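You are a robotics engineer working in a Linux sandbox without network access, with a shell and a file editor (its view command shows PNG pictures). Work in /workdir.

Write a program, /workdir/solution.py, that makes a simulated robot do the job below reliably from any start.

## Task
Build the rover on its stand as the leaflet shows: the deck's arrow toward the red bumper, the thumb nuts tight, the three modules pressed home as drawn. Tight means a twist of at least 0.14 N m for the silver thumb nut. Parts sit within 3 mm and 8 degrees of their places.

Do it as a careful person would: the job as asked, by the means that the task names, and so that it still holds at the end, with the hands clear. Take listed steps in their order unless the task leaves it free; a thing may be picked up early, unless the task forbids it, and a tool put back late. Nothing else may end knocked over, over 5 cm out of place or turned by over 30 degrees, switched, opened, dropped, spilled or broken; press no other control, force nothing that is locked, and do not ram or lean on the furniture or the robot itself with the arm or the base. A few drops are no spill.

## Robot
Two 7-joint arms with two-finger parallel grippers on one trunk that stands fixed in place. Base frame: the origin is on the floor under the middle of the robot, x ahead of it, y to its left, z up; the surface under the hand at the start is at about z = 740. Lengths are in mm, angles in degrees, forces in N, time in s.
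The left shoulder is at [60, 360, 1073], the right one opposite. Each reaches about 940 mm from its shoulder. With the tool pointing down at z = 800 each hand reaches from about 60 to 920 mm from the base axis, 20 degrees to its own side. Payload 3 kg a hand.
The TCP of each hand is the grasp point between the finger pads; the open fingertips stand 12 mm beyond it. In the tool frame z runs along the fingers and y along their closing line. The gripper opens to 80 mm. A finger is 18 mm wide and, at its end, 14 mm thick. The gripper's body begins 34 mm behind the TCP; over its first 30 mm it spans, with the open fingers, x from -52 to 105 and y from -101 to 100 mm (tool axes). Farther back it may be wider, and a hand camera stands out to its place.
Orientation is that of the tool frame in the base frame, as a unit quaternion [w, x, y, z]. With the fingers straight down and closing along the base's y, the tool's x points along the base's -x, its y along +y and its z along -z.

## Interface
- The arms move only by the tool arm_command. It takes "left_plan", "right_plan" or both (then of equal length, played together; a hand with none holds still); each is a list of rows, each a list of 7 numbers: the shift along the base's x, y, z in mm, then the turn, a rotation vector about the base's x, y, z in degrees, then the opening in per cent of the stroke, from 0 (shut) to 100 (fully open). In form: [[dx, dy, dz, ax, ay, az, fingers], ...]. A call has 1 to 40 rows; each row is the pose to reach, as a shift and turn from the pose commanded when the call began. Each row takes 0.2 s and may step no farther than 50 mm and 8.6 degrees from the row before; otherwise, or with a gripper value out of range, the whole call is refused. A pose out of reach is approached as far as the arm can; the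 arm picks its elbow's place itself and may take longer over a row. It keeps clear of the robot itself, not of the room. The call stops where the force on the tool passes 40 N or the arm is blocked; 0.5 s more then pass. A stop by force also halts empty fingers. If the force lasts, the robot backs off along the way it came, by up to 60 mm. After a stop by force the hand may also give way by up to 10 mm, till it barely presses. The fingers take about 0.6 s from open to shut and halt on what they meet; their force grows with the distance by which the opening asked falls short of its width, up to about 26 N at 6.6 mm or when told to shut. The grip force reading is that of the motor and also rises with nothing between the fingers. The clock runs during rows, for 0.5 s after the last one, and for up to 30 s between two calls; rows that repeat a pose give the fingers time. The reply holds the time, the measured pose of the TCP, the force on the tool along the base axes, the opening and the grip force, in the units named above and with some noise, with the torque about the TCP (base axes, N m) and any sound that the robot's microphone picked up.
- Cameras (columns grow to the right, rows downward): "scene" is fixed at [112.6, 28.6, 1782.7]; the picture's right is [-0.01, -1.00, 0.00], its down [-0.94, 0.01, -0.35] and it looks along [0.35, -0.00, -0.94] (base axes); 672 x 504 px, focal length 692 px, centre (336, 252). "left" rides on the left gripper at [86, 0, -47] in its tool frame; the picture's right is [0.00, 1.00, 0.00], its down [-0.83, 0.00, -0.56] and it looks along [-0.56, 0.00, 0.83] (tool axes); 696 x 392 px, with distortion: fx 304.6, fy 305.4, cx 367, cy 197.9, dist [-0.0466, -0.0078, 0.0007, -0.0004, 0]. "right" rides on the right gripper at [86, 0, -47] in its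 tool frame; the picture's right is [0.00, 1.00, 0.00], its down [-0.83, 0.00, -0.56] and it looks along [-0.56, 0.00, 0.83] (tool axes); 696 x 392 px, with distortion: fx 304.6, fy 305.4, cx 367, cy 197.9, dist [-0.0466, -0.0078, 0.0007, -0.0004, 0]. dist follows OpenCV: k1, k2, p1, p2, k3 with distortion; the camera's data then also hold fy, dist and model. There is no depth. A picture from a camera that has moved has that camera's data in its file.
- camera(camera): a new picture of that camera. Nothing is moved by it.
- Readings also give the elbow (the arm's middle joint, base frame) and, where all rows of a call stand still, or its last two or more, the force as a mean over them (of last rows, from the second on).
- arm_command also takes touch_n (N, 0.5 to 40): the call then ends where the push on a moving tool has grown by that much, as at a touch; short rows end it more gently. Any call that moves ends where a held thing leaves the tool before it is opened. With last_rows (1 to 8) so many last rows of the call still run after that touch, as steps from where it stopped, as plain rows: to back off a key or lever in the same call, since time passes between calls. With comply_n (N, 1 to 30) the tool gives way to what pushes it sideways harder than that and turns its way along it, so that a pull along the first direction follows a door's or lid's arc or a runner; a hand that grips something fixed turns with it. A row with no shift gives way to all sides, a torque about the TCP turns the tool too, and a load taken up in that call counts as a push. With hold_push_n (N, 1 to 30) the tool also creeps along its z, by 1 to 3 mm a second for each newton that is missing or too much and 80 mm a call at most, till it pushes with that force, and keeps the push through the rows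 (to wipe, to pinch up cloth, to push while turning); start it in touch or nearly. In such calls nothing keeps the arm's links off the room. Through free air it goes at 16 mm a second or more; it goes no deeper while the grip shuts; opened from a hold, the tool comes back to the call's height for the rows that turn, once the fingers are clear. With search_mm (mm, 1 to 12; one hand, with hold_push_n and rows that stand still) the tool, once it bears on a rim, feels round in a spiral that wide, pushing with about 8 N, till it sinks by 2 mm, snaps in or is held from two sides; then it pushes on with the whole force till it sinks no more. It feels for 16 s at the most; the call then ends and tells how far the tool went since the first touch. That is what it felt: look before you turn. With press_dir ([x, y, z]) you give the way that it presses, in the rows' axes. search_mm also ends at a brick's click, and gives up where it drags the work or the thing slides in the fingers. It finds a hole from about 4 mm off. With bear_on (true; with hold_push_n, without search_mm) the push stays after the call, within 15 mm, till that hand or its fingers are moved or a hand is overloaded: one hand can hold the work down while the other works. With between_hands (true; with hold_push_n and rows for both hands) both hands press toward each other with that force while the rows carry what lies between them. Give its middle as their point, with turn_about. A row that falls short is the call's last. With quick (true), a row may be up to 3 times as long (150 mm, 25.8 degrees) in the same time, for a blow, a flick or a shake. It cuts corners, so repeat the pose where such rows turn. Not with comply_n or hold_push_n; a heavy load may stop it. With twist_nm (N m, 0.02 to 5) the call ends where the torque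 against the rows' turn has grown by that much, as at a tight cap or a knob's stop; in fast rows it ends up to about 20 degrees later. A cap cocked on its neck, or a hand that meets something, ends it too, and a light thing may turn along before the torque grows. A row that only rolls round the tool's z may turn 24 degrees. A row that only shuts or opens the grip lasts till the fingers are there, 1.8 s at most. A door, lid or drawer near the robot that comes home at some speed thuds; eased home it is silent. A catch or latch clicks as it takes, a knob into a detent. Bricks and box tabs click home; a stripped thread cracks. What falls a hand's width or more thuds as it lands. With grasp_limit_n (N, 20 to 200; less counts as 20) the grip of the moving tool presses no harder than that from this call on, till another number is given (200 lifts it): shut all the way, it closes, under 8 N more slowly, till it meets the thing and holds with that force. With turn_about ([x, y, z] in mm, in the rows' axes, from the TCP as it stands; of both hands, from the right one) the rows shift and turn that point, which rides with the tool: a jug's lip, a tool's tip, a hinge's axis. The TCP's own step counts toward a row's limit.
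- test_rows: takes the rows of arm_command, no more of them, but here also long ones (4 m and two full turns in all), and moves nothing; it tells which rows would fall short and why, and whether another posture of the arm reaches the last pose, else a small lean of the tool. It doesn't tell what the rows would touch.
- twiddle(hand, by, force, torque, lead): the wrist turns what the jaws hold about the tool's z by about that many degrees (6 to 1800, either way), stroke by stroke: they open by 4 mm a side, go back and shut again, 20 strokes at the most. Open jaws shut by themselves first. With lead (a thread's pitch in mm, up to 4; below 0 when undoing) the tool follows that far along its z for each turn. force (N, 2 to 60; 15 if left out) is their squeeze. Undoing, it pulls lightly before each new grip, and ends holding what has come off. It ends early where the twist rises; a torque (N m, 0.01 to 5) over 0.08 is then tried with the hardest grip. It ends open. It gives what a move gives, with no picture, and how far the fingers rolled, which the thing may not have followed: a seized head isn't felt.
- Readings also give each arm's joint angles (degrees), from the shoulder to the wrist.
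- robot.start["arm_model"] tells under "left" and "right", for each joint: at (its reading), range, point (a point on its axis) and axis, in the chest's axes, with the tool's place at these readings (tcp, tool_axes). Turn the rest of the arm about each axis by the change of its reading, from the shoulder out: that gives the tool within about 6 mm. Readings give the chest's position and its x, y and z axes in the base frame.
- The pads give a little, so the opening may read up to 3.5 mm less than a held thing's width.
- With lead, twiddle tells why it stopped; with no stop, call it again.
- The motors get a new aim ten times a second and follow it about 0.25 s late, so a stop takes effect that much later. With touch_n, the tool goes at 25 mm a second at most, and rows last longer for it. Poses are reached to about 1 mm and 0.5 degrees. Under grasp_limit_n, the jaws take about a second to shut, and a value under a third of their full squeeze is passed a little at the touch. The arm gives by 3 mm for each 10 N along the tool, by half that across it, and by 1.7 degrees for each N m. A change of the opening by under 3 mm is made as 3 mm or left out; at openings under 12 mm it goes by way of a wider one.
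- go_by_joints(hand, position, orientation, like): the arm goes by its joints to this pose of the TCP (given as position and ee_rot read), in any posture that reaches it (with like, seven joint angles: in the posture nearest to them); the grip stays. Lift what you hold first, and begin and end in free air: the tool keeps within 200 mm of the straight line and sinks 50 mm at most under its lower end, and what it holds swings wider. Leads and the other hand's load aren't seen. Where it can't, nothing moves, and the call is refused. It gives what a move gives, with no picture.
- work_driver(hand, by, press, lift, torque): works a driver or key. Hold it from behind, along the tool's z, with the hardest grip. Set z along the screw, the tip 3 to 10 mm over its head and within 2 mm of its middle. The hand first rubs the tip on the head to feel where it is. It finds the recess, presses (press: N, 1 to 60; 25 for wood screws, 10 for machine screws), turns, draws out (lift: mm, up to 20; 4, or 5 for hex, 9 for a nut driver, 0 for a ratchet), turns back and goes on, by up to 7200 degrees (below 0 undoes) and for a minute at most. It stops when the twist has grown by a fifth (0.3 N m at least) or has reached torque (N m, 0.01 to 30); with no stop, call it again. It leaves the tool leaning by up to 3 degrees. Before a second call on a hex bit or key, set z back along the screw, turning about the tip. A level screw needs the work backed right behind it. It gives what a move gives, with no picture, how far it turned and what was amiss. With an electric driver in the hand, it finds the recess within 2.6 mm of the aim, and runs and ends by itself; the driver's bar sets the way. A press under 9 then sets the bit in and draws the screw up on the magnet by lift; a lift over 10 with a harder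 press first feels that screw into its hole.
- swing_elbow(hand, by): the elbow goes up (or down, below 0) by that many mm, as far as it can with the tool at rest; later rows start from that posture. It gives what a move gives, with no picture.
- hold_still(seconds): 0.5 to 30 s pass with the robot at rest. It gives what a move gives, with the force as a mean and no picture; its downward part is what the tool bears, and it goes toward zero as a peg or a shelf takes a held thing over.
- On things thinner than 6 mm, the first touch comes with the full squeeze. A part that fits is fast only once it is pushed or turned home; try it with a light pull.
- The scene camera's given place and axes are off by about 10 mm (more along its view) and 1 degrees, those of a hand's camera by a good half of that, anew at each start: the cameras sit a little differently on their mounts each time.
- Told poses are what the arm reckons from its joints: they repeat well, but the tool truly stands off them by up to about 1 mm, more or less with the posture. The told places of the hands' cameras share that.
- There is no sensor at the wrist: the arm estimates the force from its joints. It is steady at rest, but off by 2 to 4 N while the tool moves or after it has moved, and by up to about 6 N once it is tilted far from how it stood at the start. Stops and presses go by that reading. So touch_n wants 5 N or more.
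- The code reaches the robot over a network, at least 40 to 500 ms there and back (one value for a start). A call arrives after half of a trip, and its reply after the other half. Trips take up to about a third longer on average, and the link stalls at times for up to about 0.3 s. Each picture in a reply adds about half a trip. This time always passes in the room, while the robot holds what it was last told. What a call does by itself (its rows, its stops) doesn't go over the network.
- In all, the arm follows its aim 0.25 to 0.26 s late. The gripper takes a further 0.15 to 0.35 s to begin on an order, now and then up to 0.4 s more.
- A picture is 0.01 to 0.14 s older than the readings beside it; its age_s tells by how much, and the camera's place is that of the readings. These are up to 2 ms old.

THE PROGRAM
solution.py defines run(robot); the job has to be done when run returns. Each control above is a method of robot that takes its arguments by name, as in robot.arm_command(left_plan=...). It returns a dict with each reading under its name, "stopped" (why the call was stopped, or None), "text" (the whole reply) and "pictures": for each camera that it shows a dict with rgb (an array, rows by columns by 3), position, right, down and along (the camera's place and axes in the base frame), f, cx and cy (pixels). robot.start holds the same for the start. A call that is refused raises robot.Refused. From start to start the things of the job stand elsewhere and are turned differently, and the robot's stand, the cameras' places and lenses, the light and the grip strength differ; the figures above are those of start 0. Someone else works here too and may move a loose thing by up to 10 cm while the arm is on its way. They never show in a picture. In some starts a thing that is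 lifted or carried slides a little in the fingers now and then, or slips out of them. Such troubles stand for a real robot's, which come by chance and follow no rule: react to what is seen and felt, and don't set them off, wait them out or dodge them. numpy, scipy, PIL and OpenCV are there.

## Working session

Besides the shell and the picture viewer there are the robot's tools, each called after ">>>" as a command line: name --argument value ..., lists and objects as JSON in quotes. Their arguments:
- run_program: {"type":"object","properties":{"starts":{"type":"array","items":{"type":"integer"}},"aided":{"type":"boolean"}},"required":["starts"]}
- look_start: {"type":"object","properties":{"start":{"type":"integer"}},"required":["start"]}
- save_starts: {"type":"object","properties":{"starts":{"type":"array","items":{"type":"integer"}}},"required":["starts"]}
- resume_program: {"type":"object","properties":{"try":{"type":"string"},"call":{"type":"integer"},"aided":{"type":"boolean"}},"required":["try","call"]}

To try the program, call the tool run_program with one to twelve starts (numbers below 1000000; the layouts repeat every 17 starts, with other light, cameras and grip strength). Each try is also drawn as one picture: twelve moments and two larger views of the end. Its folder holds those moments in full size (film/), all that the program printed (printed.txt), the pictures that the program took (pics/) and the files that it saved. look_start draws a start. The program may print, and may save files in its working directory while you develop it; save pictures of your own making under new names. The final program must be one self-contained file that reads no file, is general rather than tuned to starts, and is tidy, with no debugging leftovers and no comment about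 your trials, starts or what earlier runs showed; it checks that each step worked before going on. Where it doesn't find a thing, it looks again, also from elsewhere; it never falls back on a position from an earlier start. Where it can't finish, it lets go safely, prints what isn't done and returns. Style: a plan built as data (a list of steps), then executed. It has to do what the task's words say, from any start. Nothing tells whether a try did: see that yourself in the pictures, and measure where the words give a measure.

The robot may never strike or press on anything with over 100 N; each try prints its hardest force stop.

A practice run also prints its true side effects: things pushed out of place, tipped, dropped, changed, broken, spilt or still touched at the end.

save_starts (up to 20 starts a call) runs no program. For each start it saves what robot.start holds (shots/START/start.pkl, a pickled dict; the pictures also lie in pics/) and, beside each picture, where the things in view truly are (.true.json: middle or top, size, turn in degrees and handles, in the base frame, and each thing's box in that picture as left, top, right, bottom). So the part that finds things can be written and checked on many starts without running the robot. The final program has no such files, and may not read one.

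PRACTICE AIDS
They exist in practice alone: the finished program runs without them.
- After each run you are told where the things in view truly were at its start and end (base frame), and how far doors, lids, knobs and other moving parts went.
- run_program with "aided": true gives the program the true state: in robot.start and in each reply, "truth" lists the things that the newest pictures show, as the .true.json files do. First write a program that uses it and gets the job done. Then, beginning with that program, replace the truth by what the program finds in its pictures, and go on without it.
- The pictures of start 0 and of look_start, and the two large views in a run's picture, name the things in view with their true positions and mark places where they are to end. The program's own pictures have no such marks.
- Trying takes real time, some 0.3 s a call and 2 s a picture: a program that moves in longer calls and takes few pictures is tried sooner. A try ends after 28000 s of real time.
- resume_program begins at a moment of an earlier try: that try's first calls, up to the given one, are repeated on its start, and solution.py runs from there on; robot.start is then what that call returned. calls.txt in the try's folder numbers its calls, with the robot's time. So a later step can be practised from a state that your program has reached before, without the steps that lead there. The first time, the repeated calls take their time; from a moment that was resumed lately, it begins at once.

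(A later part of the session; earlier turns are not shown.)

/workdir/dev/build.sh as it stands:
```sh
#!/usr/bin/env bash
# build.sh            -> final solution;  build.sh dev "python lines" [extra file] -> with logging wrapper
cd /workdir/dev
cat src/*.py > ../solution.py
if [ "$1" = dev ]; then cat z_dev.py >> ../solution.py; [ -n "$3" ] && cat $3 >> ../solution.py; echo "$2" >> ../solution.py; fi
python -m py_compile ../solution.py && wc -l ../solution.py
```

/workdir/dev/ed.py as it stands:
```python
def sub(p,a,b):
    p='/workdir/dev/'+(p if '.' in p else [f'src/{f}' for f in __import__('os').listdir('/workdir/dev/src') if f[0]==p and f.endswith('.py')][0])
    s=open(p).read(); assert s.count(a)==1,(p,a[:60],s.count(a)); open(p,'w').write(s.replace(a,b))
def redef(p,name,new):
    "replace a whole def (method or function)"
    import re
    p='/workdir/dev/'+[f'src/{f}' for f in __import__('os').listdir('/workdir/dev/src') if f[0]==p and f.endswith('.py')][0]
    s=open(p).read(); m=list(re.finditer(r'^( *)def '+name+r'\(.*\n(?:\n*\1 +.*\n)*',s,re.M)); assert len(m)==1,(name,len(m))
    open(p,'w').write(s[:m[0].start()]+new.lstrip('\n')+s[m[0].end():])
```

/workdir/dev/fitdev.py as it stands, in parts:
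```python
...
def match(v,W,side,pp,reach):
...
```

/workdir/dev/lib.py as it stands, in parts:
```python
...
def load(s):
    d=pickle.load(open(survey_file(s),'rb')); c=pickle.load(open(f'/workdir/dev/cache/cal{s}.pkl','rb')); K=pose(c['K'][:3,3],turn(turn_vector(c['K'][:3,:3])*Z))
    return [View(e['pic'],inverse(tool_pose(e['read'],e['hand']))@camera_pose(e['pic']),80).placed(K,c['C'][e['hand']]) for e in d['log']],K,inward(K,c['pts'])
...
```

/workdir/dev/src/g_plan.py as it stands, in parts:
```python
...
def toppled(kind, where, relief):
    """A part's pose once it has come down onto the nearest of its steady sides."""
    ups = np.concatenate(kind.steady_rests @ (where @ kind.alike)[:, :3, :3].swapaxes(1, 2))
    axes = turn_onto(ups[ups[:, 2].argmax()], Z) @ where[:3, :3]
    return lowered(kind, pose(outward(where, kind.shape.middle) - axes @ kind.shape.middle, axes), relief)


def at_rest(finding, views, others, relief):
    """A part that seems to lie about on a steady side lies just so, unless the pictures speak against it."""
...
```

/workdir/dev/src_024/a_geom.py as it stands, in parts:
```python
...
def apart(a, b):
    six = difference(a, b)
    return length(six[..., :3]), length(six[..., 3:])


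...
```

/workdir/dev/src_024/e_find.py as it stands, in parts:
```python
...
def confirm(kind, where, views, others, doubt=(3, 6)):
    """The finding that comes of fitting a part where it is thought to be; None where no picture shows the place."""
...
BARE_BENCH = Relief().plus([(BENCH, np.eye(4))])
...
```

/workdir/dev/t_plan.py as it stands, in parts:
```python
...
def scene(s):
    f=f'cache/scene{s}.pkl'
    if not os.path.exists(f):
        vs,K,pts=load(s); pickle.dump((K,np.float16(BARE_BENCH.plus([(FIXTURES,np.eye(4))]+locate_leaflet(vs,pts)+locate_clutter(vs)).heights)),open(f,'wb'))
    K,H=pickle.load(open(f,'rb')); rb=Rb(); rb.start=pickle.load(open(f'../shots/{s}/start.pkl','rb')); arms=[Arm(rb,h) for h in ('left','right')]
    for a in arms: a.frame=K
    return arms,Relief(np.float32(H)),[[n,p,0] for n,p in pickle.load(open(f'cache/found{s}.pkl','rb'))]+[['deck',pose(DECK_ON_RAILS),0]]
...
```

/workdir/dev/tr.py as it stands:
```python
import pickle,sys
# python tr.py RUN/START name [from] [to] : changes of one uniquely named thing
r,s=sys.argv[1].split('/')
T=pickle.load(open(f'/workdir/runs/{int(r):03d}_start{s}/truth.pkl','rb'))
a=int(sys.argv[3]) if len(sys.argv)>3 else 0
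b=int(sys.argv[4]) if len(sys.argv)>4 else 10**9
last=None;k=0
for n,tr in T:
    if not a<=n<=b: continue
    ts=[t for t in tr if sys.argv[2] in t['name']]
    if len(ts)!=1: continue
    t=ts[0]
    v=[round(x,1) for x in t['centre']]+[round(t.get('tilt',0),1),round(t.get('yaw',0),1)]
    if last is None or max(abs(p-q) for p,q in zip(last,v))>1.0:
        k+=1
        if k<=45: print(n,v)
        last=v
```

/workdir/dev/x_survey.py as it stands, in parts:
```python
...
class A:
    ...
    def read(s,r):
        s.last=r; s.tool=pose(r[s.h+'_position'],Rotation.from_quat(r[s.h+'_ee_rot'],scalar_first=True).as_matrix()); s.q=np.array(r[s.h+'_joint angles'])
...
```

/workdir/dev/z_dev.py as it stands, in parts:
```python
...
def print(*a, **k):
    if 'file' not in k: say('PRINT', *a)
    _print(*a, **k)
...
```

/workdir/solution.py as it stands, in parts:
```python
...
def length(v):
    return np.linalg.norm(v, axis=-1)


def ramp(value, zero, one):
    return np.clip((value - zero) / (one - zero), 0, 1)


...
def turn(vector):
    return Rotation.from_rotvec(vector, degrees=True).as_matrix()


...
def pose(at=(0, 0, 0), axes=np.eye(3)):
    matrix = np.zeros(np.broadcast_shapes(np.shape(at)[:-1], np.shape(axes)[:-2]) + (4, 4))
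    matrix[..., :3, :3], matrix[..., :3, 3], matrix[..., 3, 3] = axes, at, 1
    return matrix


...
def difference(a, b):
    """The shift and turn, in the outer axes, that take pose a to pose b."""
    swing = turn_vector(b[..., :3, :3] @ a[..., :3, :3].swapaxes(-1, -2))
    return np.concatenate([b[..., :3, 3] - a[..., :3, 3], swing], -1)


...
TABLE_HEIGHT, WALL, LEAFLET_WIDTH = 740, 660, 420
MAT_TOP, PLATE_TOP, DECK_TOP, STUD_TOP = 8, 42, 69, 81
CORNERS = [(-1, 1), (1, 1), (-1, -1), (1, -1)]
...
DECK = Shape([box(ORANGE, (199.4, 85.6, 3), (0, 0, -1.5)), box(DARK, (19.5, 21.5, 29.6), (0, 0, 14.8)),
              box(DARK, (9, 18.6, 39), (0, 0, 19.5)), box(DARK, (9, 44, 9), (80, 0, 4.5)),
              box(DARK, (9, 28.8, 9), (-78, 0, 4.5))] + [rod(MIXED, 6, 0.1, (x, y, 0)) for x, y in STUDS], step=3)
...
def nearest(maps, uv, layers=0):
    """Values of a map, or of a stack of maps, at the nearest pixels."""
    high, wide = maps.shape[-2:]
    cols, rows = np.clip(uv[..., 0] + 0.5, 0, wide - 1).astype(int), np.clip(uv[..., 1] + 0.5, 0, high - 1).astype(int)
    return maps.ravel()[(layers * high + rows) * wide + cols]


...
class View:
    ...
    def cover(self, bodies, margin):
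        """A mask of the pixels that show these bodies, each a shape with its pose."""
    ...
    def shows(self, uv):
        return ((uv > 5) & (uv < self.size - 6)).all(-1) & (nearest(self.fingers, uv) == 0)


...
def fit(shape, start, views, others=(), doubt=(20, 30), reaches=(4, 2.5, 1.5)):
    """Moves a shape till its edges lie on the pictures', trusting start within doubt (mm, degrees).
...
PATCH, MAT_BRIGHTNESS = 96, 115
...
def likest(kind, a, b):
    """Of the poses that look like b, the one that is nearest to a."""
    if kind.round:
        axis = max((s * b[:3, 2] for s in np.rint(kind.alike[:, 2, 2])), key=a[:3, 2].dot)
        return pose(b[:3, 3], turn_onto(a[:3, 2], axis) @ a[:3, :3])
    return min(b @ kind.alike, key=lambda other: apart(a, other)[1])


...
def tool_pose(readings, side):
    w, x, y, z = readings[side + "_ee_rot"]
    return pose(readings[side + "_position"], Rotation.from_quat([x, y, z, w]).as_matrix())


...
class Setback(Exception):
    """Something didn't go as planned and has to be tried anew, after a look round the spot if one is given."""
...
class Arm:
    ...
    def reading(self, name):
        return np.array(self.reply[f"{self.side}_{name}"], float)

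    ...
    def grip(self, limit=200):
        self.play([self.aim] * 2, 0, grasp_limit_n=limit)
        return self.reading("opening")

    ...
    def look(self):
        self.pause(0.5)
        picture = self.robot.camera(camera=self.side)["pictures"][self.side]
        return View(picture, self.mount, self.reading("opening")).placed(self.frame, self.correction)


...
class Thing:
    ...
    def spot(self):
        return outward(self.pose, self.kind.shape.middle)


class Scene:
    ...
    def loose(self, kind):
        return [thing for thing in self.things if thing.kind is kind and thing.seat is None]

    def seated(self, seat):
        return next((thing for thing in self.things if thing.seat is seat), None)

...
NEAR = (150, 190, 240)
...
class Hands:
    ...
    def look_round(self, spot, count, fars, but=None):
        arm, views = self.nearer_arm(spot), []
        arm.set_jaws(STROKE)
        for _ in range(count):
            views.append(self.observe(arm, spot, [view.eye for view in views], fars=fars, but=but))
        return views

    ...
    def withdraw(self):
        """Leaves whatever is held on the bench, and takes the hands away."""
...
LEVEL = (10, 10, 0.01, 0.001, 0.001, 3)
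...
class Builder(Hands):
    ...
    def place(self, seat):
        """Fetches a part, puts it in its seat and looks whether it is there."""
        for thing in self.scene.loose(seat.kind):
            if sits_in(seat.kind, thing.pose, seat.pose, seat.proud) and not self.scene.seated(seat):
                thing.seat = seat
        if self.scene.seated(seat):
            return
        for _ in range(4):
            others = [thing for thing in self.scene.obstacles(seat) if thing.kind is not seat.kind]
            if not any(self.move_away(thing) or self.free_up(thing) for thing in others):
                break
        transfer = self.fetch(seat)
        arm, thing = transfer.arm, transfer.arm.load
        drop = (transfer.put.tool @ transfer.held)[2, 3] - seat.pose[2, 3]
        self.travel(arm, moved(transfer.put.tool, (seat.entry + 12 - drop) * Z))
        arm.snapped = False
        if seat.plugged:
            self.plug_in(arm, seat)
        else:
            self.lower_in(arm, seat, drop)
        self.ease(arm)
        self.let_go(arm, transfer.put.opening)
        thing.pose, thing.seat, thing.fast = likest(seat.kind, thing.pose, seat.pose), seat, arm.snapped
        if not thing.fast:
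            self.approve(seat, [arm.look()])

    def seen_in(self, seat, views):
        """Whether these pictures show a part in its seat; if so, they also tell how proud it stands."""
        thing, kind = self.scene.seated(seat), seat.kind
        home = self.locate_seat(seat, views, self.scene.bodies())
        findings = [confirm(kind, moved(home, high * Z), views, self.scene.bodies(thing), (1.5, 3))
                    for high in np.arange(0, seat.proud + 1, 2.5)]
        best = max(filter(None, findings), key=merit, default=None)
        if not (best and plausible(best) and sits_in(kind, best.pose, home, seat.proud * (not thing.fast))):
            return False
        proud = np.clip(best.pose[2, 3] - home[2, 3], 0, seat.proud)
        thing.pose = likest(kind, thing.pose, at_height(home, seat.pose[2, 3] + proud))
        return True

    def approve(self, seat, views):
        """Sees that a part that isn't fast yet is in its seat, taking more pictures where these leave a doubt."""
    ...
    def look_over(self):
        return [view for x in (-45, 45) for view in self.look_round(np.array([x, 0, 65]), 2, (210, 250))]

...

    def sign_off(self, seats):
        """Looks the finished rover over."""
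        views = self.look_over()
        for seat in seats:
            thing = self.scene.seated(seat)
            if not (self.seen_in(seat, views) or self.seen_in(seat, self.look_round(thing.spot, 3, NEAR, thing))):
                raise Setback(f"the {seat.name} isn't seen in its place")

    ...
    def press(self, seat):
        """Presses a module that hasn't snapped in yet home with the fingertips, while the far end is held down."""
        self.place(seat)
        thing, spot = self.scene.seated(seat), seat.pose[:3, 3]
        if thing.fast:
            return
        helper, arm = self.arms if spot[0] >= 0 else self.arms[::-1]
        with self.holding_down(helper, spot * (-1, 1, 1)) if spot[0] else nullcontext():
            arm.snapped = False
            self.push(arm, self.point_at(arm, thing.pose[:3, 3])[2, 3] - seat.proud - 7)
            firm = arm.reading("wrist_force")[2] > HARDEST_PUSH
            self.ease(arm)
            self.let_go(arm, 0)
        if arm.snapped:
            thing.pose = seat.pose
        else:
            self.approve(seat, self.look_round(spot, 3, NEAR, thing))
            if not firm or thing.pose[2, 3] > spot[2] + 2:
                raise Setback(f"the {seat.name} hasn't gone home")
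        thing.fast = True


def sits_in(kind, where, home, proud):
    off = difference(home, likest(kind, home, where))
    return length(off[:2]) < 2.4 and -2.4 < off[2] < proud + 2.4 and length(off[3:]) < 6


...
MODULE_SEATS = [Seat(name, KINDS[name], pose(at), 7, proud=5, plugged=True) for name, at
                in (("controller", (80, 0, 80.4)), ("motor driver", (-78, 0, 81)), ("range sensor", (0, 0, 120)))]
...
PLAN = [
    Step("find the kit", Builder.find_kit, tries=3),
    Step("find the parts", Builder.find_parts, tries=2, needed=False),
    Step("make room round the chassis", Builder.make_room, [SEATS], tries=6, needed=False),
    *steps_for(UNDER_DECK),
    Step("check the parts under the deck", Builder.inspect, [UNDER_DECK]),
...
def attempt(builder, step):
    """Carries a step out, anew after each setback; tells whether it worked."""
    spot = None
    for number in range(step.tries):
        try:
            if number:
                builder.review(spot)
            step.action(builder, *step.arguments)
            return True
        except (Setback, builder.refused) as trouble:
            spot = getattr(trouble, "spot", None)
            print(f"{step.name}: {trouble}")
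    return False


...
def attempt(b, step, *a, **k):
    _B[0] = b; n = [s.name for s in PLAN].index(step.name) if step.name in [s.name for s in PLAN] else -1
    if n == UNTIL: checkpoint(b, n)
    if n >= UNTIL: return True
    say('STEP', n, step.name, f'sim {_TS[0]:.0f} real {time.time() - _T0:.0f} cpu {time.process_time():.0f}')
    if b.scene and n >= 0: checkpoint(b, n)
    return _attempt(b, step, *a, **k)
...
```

```bash
cd /workdir/dev; python - <<'E'
from ed import *
redef('g','at_rest','''def at_rest(finding, views, others, relief):
    """A part that seems to lie about on a steady side lies just so, unless the pictures speak against it."""
    kind, seen = finding.kind, finding.pose
    resting = min((toppled(kind, seen, support) for support in (BARE_BENCH, relief)), key=lambda at: apart(at, seen)[0])
    mm, degrees = apart(resting, seen)
    level = mm < 5 and degrees < 14 and confirm(kind, resting, views, others, (10, 10, 0.5, 0.001, 0.001, 3))
    return level if level and level.share > finding.share - (0.2 if kind.round and degrees < 7 else 0.08) else finding''')
E
python t_lev2.py 024 | tail -40; cat z_dev.py | head -150
```

```text
024/105 347 wheel d (-167.9,-34.7,31.2 t163) (-168.1,-34.7,31.5 t162) true 90 [-173.   -42.6   32.8]
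024/105 448 wheel d (-295.9,-134.5,22.6 t25) (-295.5,-134.6,23.9 t26) true 26 [-294.1 -142.5   27.8]
024/105 1057 thumb n (-47.6,-103.2,12.8 t180) (-48.0,-104.1,13.8 t180) true 180 [ -48.  -104.6   13.8]
024/105 1146 thumb n (20.2,-172.3,16.9 t85) (19.8,-171.9,18.6 t90) true 90 [  18.9 -172.6   17.8]
024/106 815 thumb n (-24.4,-201.7,11.0 t48) (-24.4,-201.7,10.9 t48) true 44 [ -24.5 -201.9    8.3]
024/109 289 spacer (66.0,104.2,13.7 t180) (65.9,103.3,12.0 t180) true 0 [ 66.  104.4  12. ]
024/112 383 spacer (95.5,76.2,19.9 t0) (96.9,77.5,23.5 t1) true 0 [96.3 76.  19.9]
024/112 947 thumb n (1.7,-206.5,12.7 t91) (1.9,-206.2,11.4 t90) true 90 [   2.5 -206.8    9.9]
thumb nut 58 [0.97 0.56 0.24 0.42]
controller 18 [2.58 0.48 0.12 0.26]
wheel drive 52 [10.22 10.01  0.18  0.33]
battery 11 [0.71 0.29 0.22 0.12]
spacer 53 [0.37 0.08 0.32 0.61]
deck 10 [0.2  0.2  0.04 0.03]
motor driver 15 [0.98 0.31 0.06 0.24]
range sensor 12 [2.2  0.22 0.32 0.3 ]


# ================================================================ development wrapper
import pickle, time, os, sys, traceback, glob
np.set_printoptions(precision=1, suppress=True, linewidth=200)
cv2.setNumThreads(1)
_OUT = open('log.txt', 'w'); _T0 = time.time(); _TR = []; _N = [0]; _TS = [0]
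def say(*a): print(f'#{_N[0]}', *a, file=_OUT, flush=True)
def fmt(p): return f"({p[0,3]:.1f},{p[1,3]:.1f},{p[2,3]:.1f} t{angle(p[:3,2],Z):.0f})"
def six(a, b): return ' '.join(f'{v:.1f}' for v in difference(a, b))
class Spy:
    def __init__(s, r): s.r = r; s.start = r.start; s.Refused = r.Refused
    def __getattr__(s, name):
        def call(**k):
            t = time.time()
            try: r = getattr(s.r, name)(**k)
            except s.Refused as e: say('REFUSED', name, e); raise
            if r.get('truth'): _TR.append((_N[0] + 1, r['truth'])); pickle.dump(_TR, open('truth.pkl', 'wb'))
            _N[0] += 1; _TS[0] = r.get('time_s', _TS[0])
            h = k.get('hand') or ('left' if 'left_plan' in k else 'right' if 'right_plan' in k else None)
            extra = [l[:170] for l in r['text'].split('\n') if not l.startswith(('left_', 'right_', 'chest', 'time_s', 'stops so far', 'left joints allow', 'right joints allow'))]
            if h: say('  .', name[:3], h[0], len(k.get(h + '_plan', [])), r[h + '_position'], 'F', r[h + '_wrist_force'], 'M', r[h + '_wrist_torque'], 'op', r[h + '_opening'], r[h + '_finger_force'], f"q{np.array(r[h + '_joint angles']).astype(int).tolist()} {time.time() - t:.1f}s")
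            if h and extra: say('  NOTE', extra)
            return r
        return call
def wrap(owner, name, after=None, before=None):
    f = owner[name] if isinstance(owner, dict) else getattr(owner, name)
    def g(*a, **k):
        m = before(*a, **k) if before else None
        r = f(*a, **k)
        if after: after(r, m, *a, **k)
        return r
    g.__name__ = name
    owner.__setitem__(name, g) if isinstance(owner, dict) else setattr(owner, name, g)
_B = [None]; os.makedirs('views', exist_ok=True)
def things(b): return [(t.kind.name, t.pose, t.seat and t.seat.name, t.stopovers, t.fast) for t in b.scene.things] if b.scene else []
def _look(v, m, arm):
    d = {k: x for k, x in v.__dict__.items() if k != 'rgb'}
    pickle.dump(dict(view=d, png=cv2.imencode('.png', v.rgb)[1], side=arm.side, things=things(_B[0]), load=arm.load and _B[0].scene.things.index(arm.load), held=arm.held, frame=arm.frame, correction=arm.correction), open(f'views/{_N[0]}.pkl', 'wb')); say('  look')
wrap(Arm, 'look', _look)
wrap(Hands, 'take', before=lambda s, t, tr: say('TAKE', t.kind.name, fmt(t.pose), f"{tr.arm.side} c{tr.cost:.1f} w{tr.width:.0f} op{tr.pick.opening:.0f}/{tr.put.opening:.0f} {angle(tr.pick.tool[:3,2],-Z):.0f}/{angle(tr.put.tool[:3,2],-Z):.0f} ->", fmt(tr.put.tool @ tr.held)))
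wrap(Hands, 'refind', lambda r, m, s, t, v: say(' refind', six(m, t.pose)), lambda s, t, v: t.pose)
wrap(Hands, 'study_load', lambda r, m, s, a: say(' held', six(m, a.held)), lambda s, a: a.held)
wrap(Builder, 'follow_board', lambda r, m, s, *a: m is not s.arms[0].frame and say('REANCHOR', six(np.eye(4), inverse(m) @ s.arms[0].frame)), lambda s, *a: s.arms[0].frame)
wrap(Builder, 'locate_seat', lambda r, m, s, seat, *a: say(' seat', six(seat.pose, r)))
wrap(Hands, 'drag', lambda r, m, s, t: say('DRAG', t.kind.name, r, fmt(m), fmt(t.pose)), lambda s, t: t.pose)
wrap(Arm, 'sink', lambda r, m, a, low, *x: say(f' sink {a.load and a.load.kind.name} above {a.tool[2,3] - low:.1f}', fmt(a.tool @ a.held), 'F', a.reading('wrist_force')))
wrap(Builder, 'push', lambda r, m, s, a, low, *x: say(f' push snap {a.snapped} above {a.tool[2,3] - low - 3:.1f}', 'F', a.reading('wrist_force')))
wrap(Builder, 'stroke', lambda r, m, s, a, t, a0, a1, *x: say(f' stroke {a1 - a0} twist {r[1]:.2f}', fmt(r[0])))
wrap(Arm, 'settle', lambda r, m, a, g, *x, **k: say('  settle', r, _N[0] - m, six(g, a.tool)), lambda *a, **k: _N[0])
wrap(globals(), 'confirm', lambda r, m, k, w, *a, **kw: say('  confirm', k.name, r and f'{r.score:.2f}/{r.share:.2f} {six(w, r.pose)}'))
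wrap(globals(), 'identify', lambda r, m, spot, *a: say('  identify', spot, r and f'{r.kind.name} {r.score:.2f}/{r.share:.2f} {fmt(r.pose)}'))
wrap(globals(), 'fit', lambda r, m, sh, st, *a, **k: sys._getframe(2).f_code.co_name not in ('search', 'confirm') and say('  fit', sys._getframe(2).f_code.co_name, f'{r[1]:.2f}', six(st, r[0])))
_print = print
def print(*a, **k):
    if 'file' not in k: say('PRINT', *a)
    _print(*a, **k)
def checkpoint(b, n):
    arms = [{k: x for k, x in a.__dict__.items() if k not in ('robot', 'linkage', 'reply', 'load')} | dict(link=a.linkage.__dict__) for a in b.arms]
    extra = {k: v for k, v in b.__dict__.items() if k not in ('arms', 'scene', 'working')}
    pickle.dump(dict(step=n, arms=arms, extra=extra, working=b.working and b.working.side, things=things(b), fixed=[([tuple(x) for x in s.solids], s.step, p) for s, p in b.scene.fixed[2:]]), open(f'ck{_N[0]}.pkl', 'wb'))
def restore(robot, f):
    d = pickle.load(open(f, 'rb')); b = Builder.__new__(Builder); b.arms = []; b.__dict__.update(d['extra'])
    for x in d['arms']:
        a = Arm.__new__(Arm); a.linkage = Linkage.__new__(Linkage); a.linkage.__dict__.update(x.pop('link')); a.__dict__.update(x, robot=robot, reply=robot.start, load=None, snapped=False); b.arms.append(a)
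    b.working = next((a for a in b.arms if a.side == d['working']), None)
    b.scene = Scene([(Shape([Solid(*x) for x in s], st), p) for s, st, p in d['fixed']])
    for n, p, seat, so, *fast in d['things']:
        t = Thing(KINDS[n], p); t.fast = any(fast); t.stopovers = so; t.seat = next((s for s in SEATS if s.name == seat), None); b.scene.things.append(t)
    return b, d['step']
RESUME, UNTIL, ONLY = None, 99, None
_attempt, _run, _Builder_init = attempt, run, Builder.__init__
def attempt(b, step, *a, **k):
    _B[0] = b; n = [s.name for s in PLAN].index(step.name) if step.name in [s.name for s in PLAN] else -1
    if n == UNTIL: checkpoint(b, n)
    if n >= UNTIL: return True
    say('STEP', n, step.name, f'sim {_TS[0]:.0f} real {time.time() - _T0:.0f} cpu {time.process_time():.0f}')
    if b.scene and n >= 0: checkpoint(b, n)
    return _attempt(b, step, *a, **k)
def run(robot):
    robot = Spy(robot)
    try:
        if RESUME:
            b, n = restore(robot, RESUME); _B[0] = b; _N[0] = int(RESUME.split('ck')[-1][:-4])
            if callable(ONLY): ONLY(b)
            else:
                for step in [PLAN[k] for k in ONLY] if ONLY else PLAN[n:]:
                    if not attempt(b, step) and step.needed: break
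                b.withdraw()
        else: _run(robot)
    except Exception: say('CRASH', traceback.format_exc()); raise
    import resource
    say('END', f'sim {_TS[0]:.0f} real {time.time() - _T0:.0f} cpu {time.process_time():.0f} mem {resource.getrusage(0).ru_maxrss >> 10}')
```

```bash
cd /workdir/dev; ./L 24/112 380 383 | cut -c1-140 | tail -6; python - <<'E'
from ed import *
redef('g','at_rest','''def at_rest(finding, views, others, relief):
    """A part that seems to lie about on a steady side lies just so, unless the pictures speak against it."""
    kind, seen = finding.kind, finding.pose
    resting = min((toppled(kind, seen, support) for support in (BARE_BENCH, relief)), key=lambda at: apart(at, seen)[0])
    mm, degrees = apart(resting, seen)
    level = mm < 5 and degrees < 14 and confirm(kind, resting, views, others, (10, 10, 0.5, 0.001, 0.001, 3))
    return level if level and (kind.round and degrees < 7 or level.share > finding.share - 0.08) else finding''')
E
python t_lev2.py 024 | tail -16
```

```text
#380   . go_ r 0 [649.3,-114.1,854.0] F [0.0,0.5,-1.7] op 25.9 0.1 q[21,38,0,93,6,62,17]
#381   . arm r 4 [649.4,-114.6,818.0] F [1.6,1.1,-0.5] op 25.9 0.1 q[21,41,0,93,6,58,17]
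#383   look
#383   confirm spacer 0.98/0.88 0.6 0.8 2.4 -0.6 0.1 1.2
#383   fit refind 0.71 -1.4 -1.2 0.0 -0.0 -0.0 0.2
#383  refind -0.8 -0.4 -1.2 -0.2 -0.4 0.2
024/105 347 wheel d (-167.9,-34.7,31.2 t163) (-168.1,-34.7,31.5 t162) true 90 [-173.   -42.6   32.8]
024/105 448 wheel d (-295.9,-134.5,22.6 t25) (-295.5,-134.6,23.9 t26) true 26 [-294.1 -142.5   27.8]
024/105 1057 thumb n (-47.6,-103.2,12.8 t180) (-48.0,-104.1,13.8 t180) true 180 [ -48.  -104.6   13.8]
024/105 1146 thumb n (20.2,-172.3,16.9 t85) (19.8,-171.9,18.6 t90) true 90 [  18.9 -172.6   17.8]
024/106 815 thumb n (-24.4,-201.7,11.0 t48) (-24.4,-201.7,10.9 t48) true 44 [ -24.5 -201.9    8.3]
024/109 289 spacer (66.0,104.2,13.7 t180) (65.9,103.3,12.0 t180) true 0 [ 66.  104.4  12. ]
024/112 947 thumb n (1.7,-206.5,12.7 t91) (1.9,-206.2,11.4 t90) true 90 [   2.5 -206.8    9.9]
thumb nut 58 [0.97 0.56 0.24 0.42]
controller 18 [2.58 0.48 0.12 0.26]
wheel drive 52 [10.22 10.01  0.18  0.33]
battery 11 [0.71 0.29 0.22 0.12]
spacer 53 [0.37 0.   0.19 0.36]
deck 10 [0.2  0.2  0.04 0.03]
motor driver 15 [0.98 0.31 0.06 0.24]
range sensor 12 [2.2  0.22 0.32 0.3 ]
```

```bash
cd /workdir/dev; python - <<'E'
import re,glob,pickle,numpy as np
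for s in (114,104,105,13):
    d=f'/workdir/runs/024_start{s}'
    L=open(d+'/log.txt').read().splitlines(); T=dict(pickle.load(open(d+'/truth.pkl','rb')))
    for i,l in enumerate(L):
        m=re.match(r'#(\d+) TAKE (.*?) \(',l)
        if m: name=m.group(2)
        if ' push snap' in l:
            j=i-1; out=[]
            while 'settle' not in L[j]:
                m=re.match(r'#(\d+)\s+\. arm \S \d+ \[(.*?)\] F \[(.*?)\]',L[j])
                if m:
                    t=[t for t in T.get(int(m.group(1)),[]) if name in t['name']]
                    out.append(f"{t[0]['centre'][2]%100 if t else eval(m.group(2))[2]%100:.0f}:{eval(m.group(3))[2]:.0f}")
                j-=1
            print(s,name[:5],' '.join(out[::-1]))
E
```

```text
114 contr 25:0 24:2 23:3 23:4 23:6 23:8 22:12 20:11 20:12 20:13 17:10 17:13
114 motor 28:1 27:2 27:3 26:5 26:7 26:9 25:11 25:12 25:12 24:15 24:16 24:17 21:16 21:17
114 range 74:-0 73:1 72:3 72:4 72:6 72:9 71:10 71:12 70:15 70:17 69:19 68:17 67:17 66:20
104 contr 24:1 24:4 23:5 23:7 22:9 22:13 22:12 21:15 21:16 20:18 19:18 17:17 17:20
104 motor 28:2 27:2 27:3 26:6 26:6 25:11 25:12 25:13 24:15 23:17 23:20 21:16 20:18
104 range 74:1 73:2 72:3 72:4 71:6 71:10 70:13 70:16 70:18 69:20 68:20 66:20 66:22
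105 contr 25:1 24:2 23:3 23:6 23:6 23:8 22:10 22:12 21:12 21:15 20:16 20:17 19:18 17:17 17:21
105 motor 28:2 28:4 27:5 27:6 26:8 26:10 26:12 25:14 25:15 24:16 24:17 23:20 23:21 20:20 20:21
105 range 64:3 63:5 62:7 62:8 62:9 61:12 61:13 60:15 60:17 59:19 57:17 56:17
13 contr 25:-2 24:-1 23:-0 23:3 22:5 21:7 21:9 21:10 20:12 20:17 18:13 17:14
13 motor 28:-1 27:-2 27:1 26:3 26:5 26:7 25:9 25:12 24:14 24:14 23:16 23:18 22:19 20:16 20:20
13 range 71:-2 71:-2 70:1 70:2 69:5 69:7 68:9 67:11 67:12 66:13 65:12 64:12
```

```bash
cd /workdir/dev; python - <<'E'
from ed import *
redef('j','sits_in','''def sits_in(seat, where, home, finished=False):
    """Whether a part is in its seat; till it is made fast it may stand proud, and a push fit may be cocked too."""
    off = difference(home, likest(seat.kind, home, where))
    proud, cocked = (0, False) if finished else (seat.proud, seat.plugged)
    return length(off[:2]) < 2.4 + 1.6 * cocked and -2.4 < off[2] < proud + 2.4 and length(off[3:]) < 6 + 9 * cocked''')
sub('j','if sits_in(seat.kind, thing.pose, seat.pose, seat.proud) and not','if sits_in(seat, thing.pose, seat.pose) and not')
sub('j','def seen_in(self, seat, views):','def seen_in(self, seat, views, finished=False):')
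sub('j','sits_in(kind, best.pose, home, seat.proud * (not thing.fast))','sits_in(seat, best.pose, home, finished)')
redef('j','sign_off','''    def seen_home(self, seat):
        thing = self.scene.seated(seat)
        return self.seen_in(seat, self.look_round(thing.spot, 3, NEAR, thing), finished=True)

    def sign_off(self, seats):
        """Looks the finished rover over."""
        views = self.look_over()
        for seat in seats:
            if not (self.seen_in(seat, views, finished=True) or self.seen_home(seat)):
                raise Setback(f"the {seat.name} isn't seen in its place")
''')
sub('j','''        if arm.snapped:
            thing.pose = seat.pose
        else:
            self.approve(seat, self.look_round(spot, 3, NEAR, thing))
            if not firm or thing.pose[2, 3] > spot[2] + 2:
                raise Setback(f"the {seat.name} hasn't gone home")
        thing.fast = True
''','''        if not (arm.snapped or firm and self.seen_home(seat)):
            self.approve(seat, [self.working.look()])
            raise Setback(f"the {seat.name} hasn't gone home")
        thing.pose, thing.fast = seat.pose, True
''')
sub('j','except (Setback, builder.refused) as trouble:','except (Setback, ValueError, builder.refused) as trouble:')
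E
grep -n "sits_in\|seen_in" src/*.py | cut -c1-140
cat > x_press.py <<'E'
def ONLY(b):
    _N[0] = 1192
    seat = MODULE_SEATS[2]; th = b.scene.loose(seat.kind)[0]
    th.pose, th.seat = seat.pose, seat
    for a in b.arms:
        a.commanded = tool_pose(a.reply, a.side); a.jaws = float(a.reading('opening'))
    b.working = b.arms[1]
    b.approve(seat, [b.working.look()])
    attempt(b, PLAN[27])
    attempt(b, PLAN[28])
    th.fast = False
    attempt(b, PLAN[27]._replace(tries=1))
    b.withdraw()
E
bash build.sh dev 'RESUME="/workdir/runs/024_start107/ck1091.pkl"' x_press.py; tail -3 ../solution.py; grep -n "^1192\|^ *1192" ../runs/024_start107/calls.txt | cut -c1-150
```

```text
src/j_job.py:238:            if sits_in(seat, thing.pose, seat.pose) and not self.scene.seated(seat):
src/j_job.py:261:    def seen_in(self, seat, views, finished=False):
src/j_job.py:268:        if not (best and plausible(best) and sits_in(seat, best.pose, home, finished)):
src/j_job.py:277:        if not self.seen_in(seat, views):
src/j_job.py:279:            if not self.seen_in(seat, views):
src/j_job.py:297:        return self.seen_in(seat, self.look_round(thing.spot, 3, NEAR, thing), finished=True)
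src/j_job.py:303:            if not (self.seen_in(seat, views, finished=True) or self.seen_home(seat)):
src/j_job.py:407:def sits_in(seat, where, home, finished=False):
2418 ../solution.py
    attempt(b, PLAN[27]._replace(tries=1))
    b.withdraw()
RESUME="/workdir/runs/024_start107/ck1091.pkl"
1192:1192 1811.7 s arm_command
```

>>> resume_program --try "024_start107" --call 1192 --aided true

```text
start 107: the program ran to its end; ended at 1908 s after 67 calls; force stops 0; side effects: none; picture: runs/025_start107/film.png
truly, at the start (base frame, mm): wheel drive middle [573.0, 289.0, 768.0], turned 59.0 degrees; wheel drive middle [469.0, 164.0, 768.0], turned 134.0 degrees; wheel drive middle [510.0, 34.0, 768.0], turned -141.0 degrees; wheel drive middle [721.0, 130.0, 763.0], turned -77.0 degrees; rover battery middle [430.0, -58.0, 757.0], turned -73.0 degrees; deck spacer middle [420.0, -177.0, 760.0], turned 1.0 degrees; deck spacer middle [504.0, -330.0, 760.0], turned -33.0 degrees; deck spacer middle [527.0, -247.0, 760.0], turned 69.0 degrees; deck spacer middle [626.0, -447.0, 760.0], turned -179.0 degrees; rover deck middle [628.0, -323.0, 781.0], turned -90.0 degrees; silver thumb nut middle [401.0, 151.0, 750.0], turned -86.0 degrees; silver thumb nut middle [417.0, -125.0, 754.0], turned -113.0 degrees; silver thumb nut middle [466.0, -279.0, 754.0], turned -13.0 degrees; silver thumb nut middle [414.0, 106.0, 754.0], turned -169.0 degrees; motor driver middle [555.0, -298.0, 757.0], turned 19.0 degrees; rover controller middle [730.0, -189.0, 746.0], turned -129.0 degrees
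truly, at the end (base frame, mm): wheel drive middle [574.0, 15.0, 793.0], turned -90.0 degrees; wheel drive middle [641.0, 16.0, 793.0], turned 90.0 degrees; wheel drive middle [642.0, -152.0, 793.0], turned 90.0 degrees; wheel drive middle [574.0, -152.0, 793.0], turned -90.0 degrees; deck spacer middle [572.0, -29.0, 794.0], turned 144.0 degrees; deck spacer middle [644.0, -29.0, 794.0], turned 131.0 degrees; deck spacer middle [571.0, -109.0, 794.0], turned 147.0 degrees; rover deck middle [608.0, -68.0, 827.0], turned -90.0 degrees; silver thumb nut middle [572.0, -109.0, 815.0], turned 12.0 degrees; silver thumb nut middle [644.0, -29.0, 815.0], turned 168.0 degrees; silver thumb nut middle [644.0, -109.0, 815.0], turned 75.0 degrees; silver thumb nut middle [572.0, -29.0, 815.0], turned 135.0 degrees; motor driver middle [608.0, 10.0, 821.0], turned -90.0 degrees; rover controller middle [608.0, -149.0, 817.0], turned -90.0 degrees; range sensor middle [608.0, -70.0, 856.0], turned -90.0 degrees
```

```bash
cd /workdir/dev; python tr.py 25/107 "range sensor"; python tr.py 25/107 "rover deck"; grep "STEP\|PRINT\|push\|confirm range\|heard" ../runs/025_start107/log.txt | cut -c1-130
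```

```text
1193 [608.0, -68.0, 827.0, 0, -90.0]
#1194   confirm range sensor 1.16/0.48 -0.7 0.0 0.0 -0.4 -0.3 -0.5
#1194   confirm range sensor 1.24/0.73 -0.9 0.2 0.3 -0.1 8.2 -0.8
#1194   confirm range sensor 0.65/0.42 0.2 0.3 -0.9 -0.2 -3.9 0.0
#1194 STEP 27 press the range sensor sim 1813 real 1878 cpu 2
#1209   NOTE ['heard: snap']
#1210  push snap True above 3.1 F [ 0.3  3.8 16.3]
#1212 STEP 28 check the rover sim 1834 real 1913 cpu 2
#1225   confirm range sensor 0.79/0.67 -0.4 -0.4 0.4 0.1 2.8 0.2
#1225   confirm range sensor 0.78/0.66 -0.4 -0.4 -2.1 0.1 2.9 0.3
#1225   confirm range sensor 0.80/0.66 -0.4 -0.4 -4.4 -0.0 3.4 0.1
#1225 STEP 27 press the range sensor sim 1853 real 1931 cpu 8
#1245  push snap False above 4.8 F [-2.8  0.7 32.6]
#1257   confirm range sensor 0.76/0.60 -1.7 -0.4 -0.4 0.2 -0.7 0.3
#1257   confirm range sensor 0.80/0.59 -1.6 -0.3 -2.4 -0.3 0.2 0.7
#1257   confirm range sensor 0.72/0.51 -1.3 -0.2 -3.7 -0.4 3.3 0.5
```

```bash
cd /workdir/dev; bash build.sh; cat > lint.py <<'E'
import ast,re,collections,builtins
src=open('/workdir/solution.py').read(); tree=ast.parse(src)
for i,l in enumerate(src.splitlines(),1):
    if len(l)>120: print('long',i,len(l),end='; ')
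print()
words=collections.Counter(re.findall(r'[A-Za-z_]\w*',src))
loads=collections.Counter([n.id for n in ast.walk(tree) if isinstance(n,ast.Name) and isinstance(n.ctx,ast.Load)]+[n.attr for n in ast.walk(tree) if isinstance(n,ast.Attribute) and isinstance(n.ctx,ast.Load)])
for n in ast.walk(tree):
    if isinstance(n,(ast.FunctionDef,ast.ClassDef)) and not loads[n.name] and not n.name.startswith('__'): print('unused def',n.name)
    if isinstance(n,(ast.Import,ast.ImportFrom)):
        for a in n.names:
            if not loads[a.asname or a.name]: print('unused import',a.name)
    if isinstance(n,ast.Attribute) and isinstance(n.ctx,ast.Store) and not loads[n.attr]: print('unused attr',n.attr)
G=set(dir(builtins))
for n in tree.body:
    if isinstance(n,(ast.FunctionDef,ast.ClassDef)): G.add(n.name)
    elif isinstance(n,(ast.Import,ast.ImportFrom)): G|={a.asname or a.name for a in n.names}
    elif isinstance(n,ast.Assign):
        for t in n.targets:
            for m in ast.walk(t):
                if isinstance(m,ast.Name):
                    G.add(m.id)
                    if not loads[m.id]: print('unused global',m.id)
def funcs(body):
    for n in body:
        if isinstance(n,ast.FunctionDef): yield n
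        elif isinstance(n,ast.ClassDef): yield from funcs(n.body)
for f in funcs(tree.body):
    st={n.id for n in ast.walk(f) if isinstance(n,ast.Name) and isinstance(n.ctx,ast.Store)}|{a.arg for n in ast.walk(f) if isinstance(n,ast.arguments) for a in n.args+[x for x in (n.vararg,n.kwarg) if x]}|{n.name for n in ast.walk(f) if isinstance(n,ast.FunctionDef) and n is not f}|{n.name for n in ast.walk(f) if isinstance(n,ast.ExceptHandler) and n.name}
    ld={n.id for n in ast.walk(f) if isinstance(n,ast.Name) and isinstance(n.ctx,ast.Load)}
    if st-ld-{'_','self'}: print('unused local',f.name,st-ld-{'_','self'})
    if ld-st-G: print('UNDEFINED',f.name,ld-st-G)
E
python lint.py; head -30 ../solution.py
```

```text
2311 ../solution.py
long 210 122; long 373 123; long 385 126; long 411 128; long 546 121; long 631 125; long 635 122; long 677 122; long 686 126; long 796 125; long 821 122; long 847 125; long 848 128; long 925 121; long 929 128; long 938 123; long 957 125; long 1268 122; long 1283 123; long 1387 122; long 1399 126; long 1484 121; long 1498 124; long 1581 122; long 1792 124; long 1876 124; long 1896 122; long 1908 122; long 1990 122; long 2144 121; long 2274 121; 
unused global STUD_TOP
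"""Builds the rover kit on its stand with two arms and their hand cameras.

Lengths are in mm and angles in degrees; a pose is a 4 x 4 matrix.
"""
import copy
import itertools
from collections import namedtuple
from contextlib import contextmanager, nullcontext
from functools import cached_property

import cv2
import numpy as np
from scipy import ndimage
from scipy.optimize import least_squares
from scipy.spatial.transform import Rotation

# ---------------------------------------------------------------- geometry

X, Y, Z = np.eye(3)


def unit(v):
    v = np.asarray(v, float)
    return v / np.maximum(np.linalg.norm(v, axis=-1, keepdims=True), 1e-9)


def length(v):
    return np.linalg.norm(v, axis=-1)
```

```bash
cd /workdir/dev; awk 'length>120{print FILENAME":"FNR": "$0}' src/*.py | sed 's/^src\///; s/_[a-z]*\.py//'
```

```text
a:210:                     found += [(r + a * along, along, r) for r in flank for a in spaced(solid.half[solid.axis], self.step)]
b:107:             shifts = np.array([(a * step, 0, b) for a in range(-5, 6) for b in np.arange(-half.max() - 12, 4, 0.7 * step)])
b:119:                 costs = grip.cost + 3 * (1 - hold) ** 2 + 0.03 * abs(lever[:, 0]) + 0.01 * abs(lever[:, 2]) + ramp(room, 5, 1)
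b:145:     Kind("thumb nut", 4, NUT, [Grip((0, 0, 1.5), (0, 21.4, 9), 1), Grip((0, 0, 0), (9, 9, 12), 2, 0.5)], [Z, X, -Z], [], ROUND),
c:132:     tops = [(p + at, n, a, c) for shape, at in ((FIXTURES, 0), (DECK, DECK_ON_RAILS)) for p, n, a, c in [shape.faces(3)]]
d:31:     return Match(view, shape.edges[0][index], uv + shifts[:, None] * normals, normals, ramp(top, 4, 24) * (peaks.max(1) > 0))
d:35:     return np.concatenate([np.sum((m.view.project(outward(where, m.points)) - m.pixels) * m.normals, 1) for m in matches])
e:20:     backed, shaded = (np.isfinite(s.cast(view.eye, rays.reshape(-1, 3))[0]).reshape(PATCH, PATCH) for s in (BENCH, SHADE))
e:29:     return Patch(view, camera, gains, doubled, shown[PATCH // 2 - 12:PATCH // 2 + 12, PATCH // 2 - 12:PATCH // 2 + 12].mean())
e:139:     over = pose(kind.shape.middle) @ pose(axes=turn([180 * X, 180 * Y, 180 * Z, 90 * Z, -90 * Z])) @ pose(-kind.shape.middle)
e:164:         findings.append(search(kind, spot, resting_poses(kind, spot, 3 + 0.2 * kind.shape.radius, relief), views, others))
e:190:     fits = [fit(kind.shape, moved(held, far * Z), [view], others, (0.2, 0.5, 1, 0.4, 0.6, 0.4), (5, 3, 2)) for far in slides]
e:191:     firm, share = fits[np.argmax([share - 0.03 * (abs(at - held)[2, 3] + bool(far)) for far, (at, share) in zip(slides, fits)])]
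e:268:     grid[..., 2] += np.where(ndimage.minimum_filter(ground, (7, 7, 1)) > 20, np.minimum(ground, 80), BARE_BENCH.at(grid))
e:272:         weight = view.shows(uv) * (1 - nearest(view.cover(bodies, 5), uv)) * np.minimum(250 / length(grid - view.eye), 1.1) ** 4
e:281:     """The slanted board behind the mat: its plane from the points that were seen on it, its ends from their brightness."""
e:300:     return [(LEAFLET, board @ pose((np.argmax(rise[:-LEAFLET_WIDTH] - rise[LEAFLET_WIDTH:]) + LEAFLET_WIDTH / 2 - 300) * X))]
g:86:     total[live] += np.where(clearance(relief, finger_points(tools[live], widths[np.nonzero(live)[0]] + 1)) < 0, np.inf, 0)
g:101:     """For each grasp and each pose of the part: the cost of the tool's slant, infinite where the hand plainly collides."""
g:205:         free = level & (relief.wider[6].at(places[:, None] + (kind.shape.radius + room) * DISC).max(1) < places[:, 2] + 1)
g:217:         yield lowered(kind, pose(RANDOM.choice(places, p=nearness / nearness.sum()) - axes @ kind.shape.middle, axes), relief)
g:302:     reaches = best_reaches(relief, arms, tools[:, None], np.full(len(tools), opening), costs[:, None], gaps=0 * GAPS[:1])
h:6:     """One part: where and how well it was last seen, how often it was set aside, its seat, and whether it is fast there."""
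h:89:         """Looks for parts at spots; where a kind then has one too many, its least sure one goes. Gives the spots left."""
i:185:         reach, = best_reaches(relief, [arm], tools.reshape(1, -1, 4, 4), arm.reading("opening")[None], costs.reshape(1, -1))
j:39:         frame = frame @ fit(FIXTURES, np.eye(4), [view.placed(frame, np.eye(4)) for view in views], (), LEVEL, (8, 5, 3))[0]
j:59:         self.scene.things.append(Thing(KINDS["deck"], fit(DECK, pose(DECK_ON_RAILS), views, (), LEVEL, (12, 7, 4, 2))[0]))
j:71:                     self.scene.update(self.look_round(spot, 3 + radius // 60, (130 + radius, 190 + radius)), spot, radius)
j:153:             for thing in sorted(self.scene.loose(seat.kind), key=lambda thing: (thing not in urgent, length(thing.spot))):
j:307:         """Sets open jaws round a nut, with the wrist wound back for a long stroke; gives the arm and the tool's pose."""
j:437:     return [Step(f"{action.__name__} the {seat.name}", action, [seat]) for seat in seats for action in actions_for(seat)]
```

```bash
cd /workdir/dev; cp ../solution.py /tmp/before.py; python - <<'E'
import glob
def brk(f,n,at=None,new=None):
    """break line n of file f before the text `at`, aligned under the innermost open bracket"""
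    p=glob.glob(f'src/{f}_*.py')[0]; L=open(p).read().split('\n'); l=L[n-1]
    assert len(l)>120,(f,n)
    if new: L[n-1]=l[:len(l)-len(l.lstrip())]+new
    else:
        k=l.rindex(at); st=[]
        for i,c in enumerate(l[:k]):
            if c in '([{': st.append(i)
            if c in ')]}': st.pop()
        L[n-1]=l[:k].rstrip()+'\n'+' '*(st[-1]+1)+l[k:]
    open(p,'w').write('\n'.join(L))
E=[('a',210,'for r in flank'),('b',107,'for a in range'),
('b',119,None,'costs = (grip.cost + 3 * (1 - hold) ** 2 + 0.03 * abs(lever[:, 0]) + 0.01 * abs(lever[:, 2])\n                         + ramp(room, 5, 1))'),
('b',145,'[Z, X, -Z]'),('c',132,'for p, n, a, c'),('d',31,'ramp(top'),('d',35,'for m in matches'),('e',20,'for s in'),
('e',29,'shown[PATCH'),
('e',139,None,'over = (pose(kind.shape.middle) @ pose(axes=turn([180 * X, 180 * Y, 180 * Z, 90 * Z, -90 * Z]))\n            @ pose(-kind.shape.middle))'),
('e',164,'views, others'),('e',190,'for far in'),('e',191,'for far, (at'),('e',268,'np.minimum(ground'),
('e',272,None,'weight = (view.shows(uv) * (1 - nearest(view.cover(bodies, 5), uv))\n                  * np.minimum(250 / length(grid - view.eye), 1.1) ** 4)'),
('e',281,None,'"""The slanted board behind the mat: its plane from the points seen on it, its ends from their brightness."""'),
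('e',300,'board @ pose'),('g',86,'np.inf, 0'),
('g',101,None,'"""For each grasp and pose of the part: the cost of the tool\'s slant, infinite where the hand plainly collides."""'),
('g',205,'< places'),('g',217,'relief)'),('g',302,'gaps=0'),
('h',6,None,'"""One part: where and how well it was last seen, how often it was set aside, its seat, and if it is fast there."""'),
('h',89,None,'"""Looks for parts at spots; where a kind then has one too many, its least sure goes. Gives the spots left."""'),
('i',185,'costs.reshape'),('j',39,'(), LEVEL'),('j',59,'fit(DECK'),('j',71,'spot, radius)'),('j',153,'key=lambda'),
('j',307,None,'"""Sets open jaws round a nut, the wrist wound back for a long stroke; gives the arm and the tool\'s pose."""'),
('j',437,'for seat in seats')]
for e in sorted(E,key=lambda e:(e[0],-e[1])): brk(*e)
from ed import *
sub('b','MAT_TOP, PLATE_TOP, DECK_TOP, STUD_TOP = 8, 42, 69, 81','MAT_TOP, PLATE_TOP, DECK_TOP = 8, 42, 69')
E
bash build.sh; python lint.py; python - <<'E'
import ast,difflib
def d(f):
    t=ast.parse(open(f).read())
    for n in ast.walk(t):
        if isinstance(n,ast.Expr) and isinstance(n.value,ast.Constant): n.value.value=''
    return ast.unparse(t).splitlines()
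print('\n'.join(l for l in difflib.unified_diff(d('/tmp/before.py'),d('/workdir/solution.py'),n=0)))
E
bash build.sh dev ''
```

```text
2337 ../solution.py

--- 

+++ 

@@ -226 +226 @@

-MAT_TOP, PLATE_TOP, DECK_TOP, STUD_TOP = (8, 42, 69, 81)
+MAT_TOP, PLATE_TOP, DECK_TOP = (8, 42, 69)
2431 ../solution.py
```

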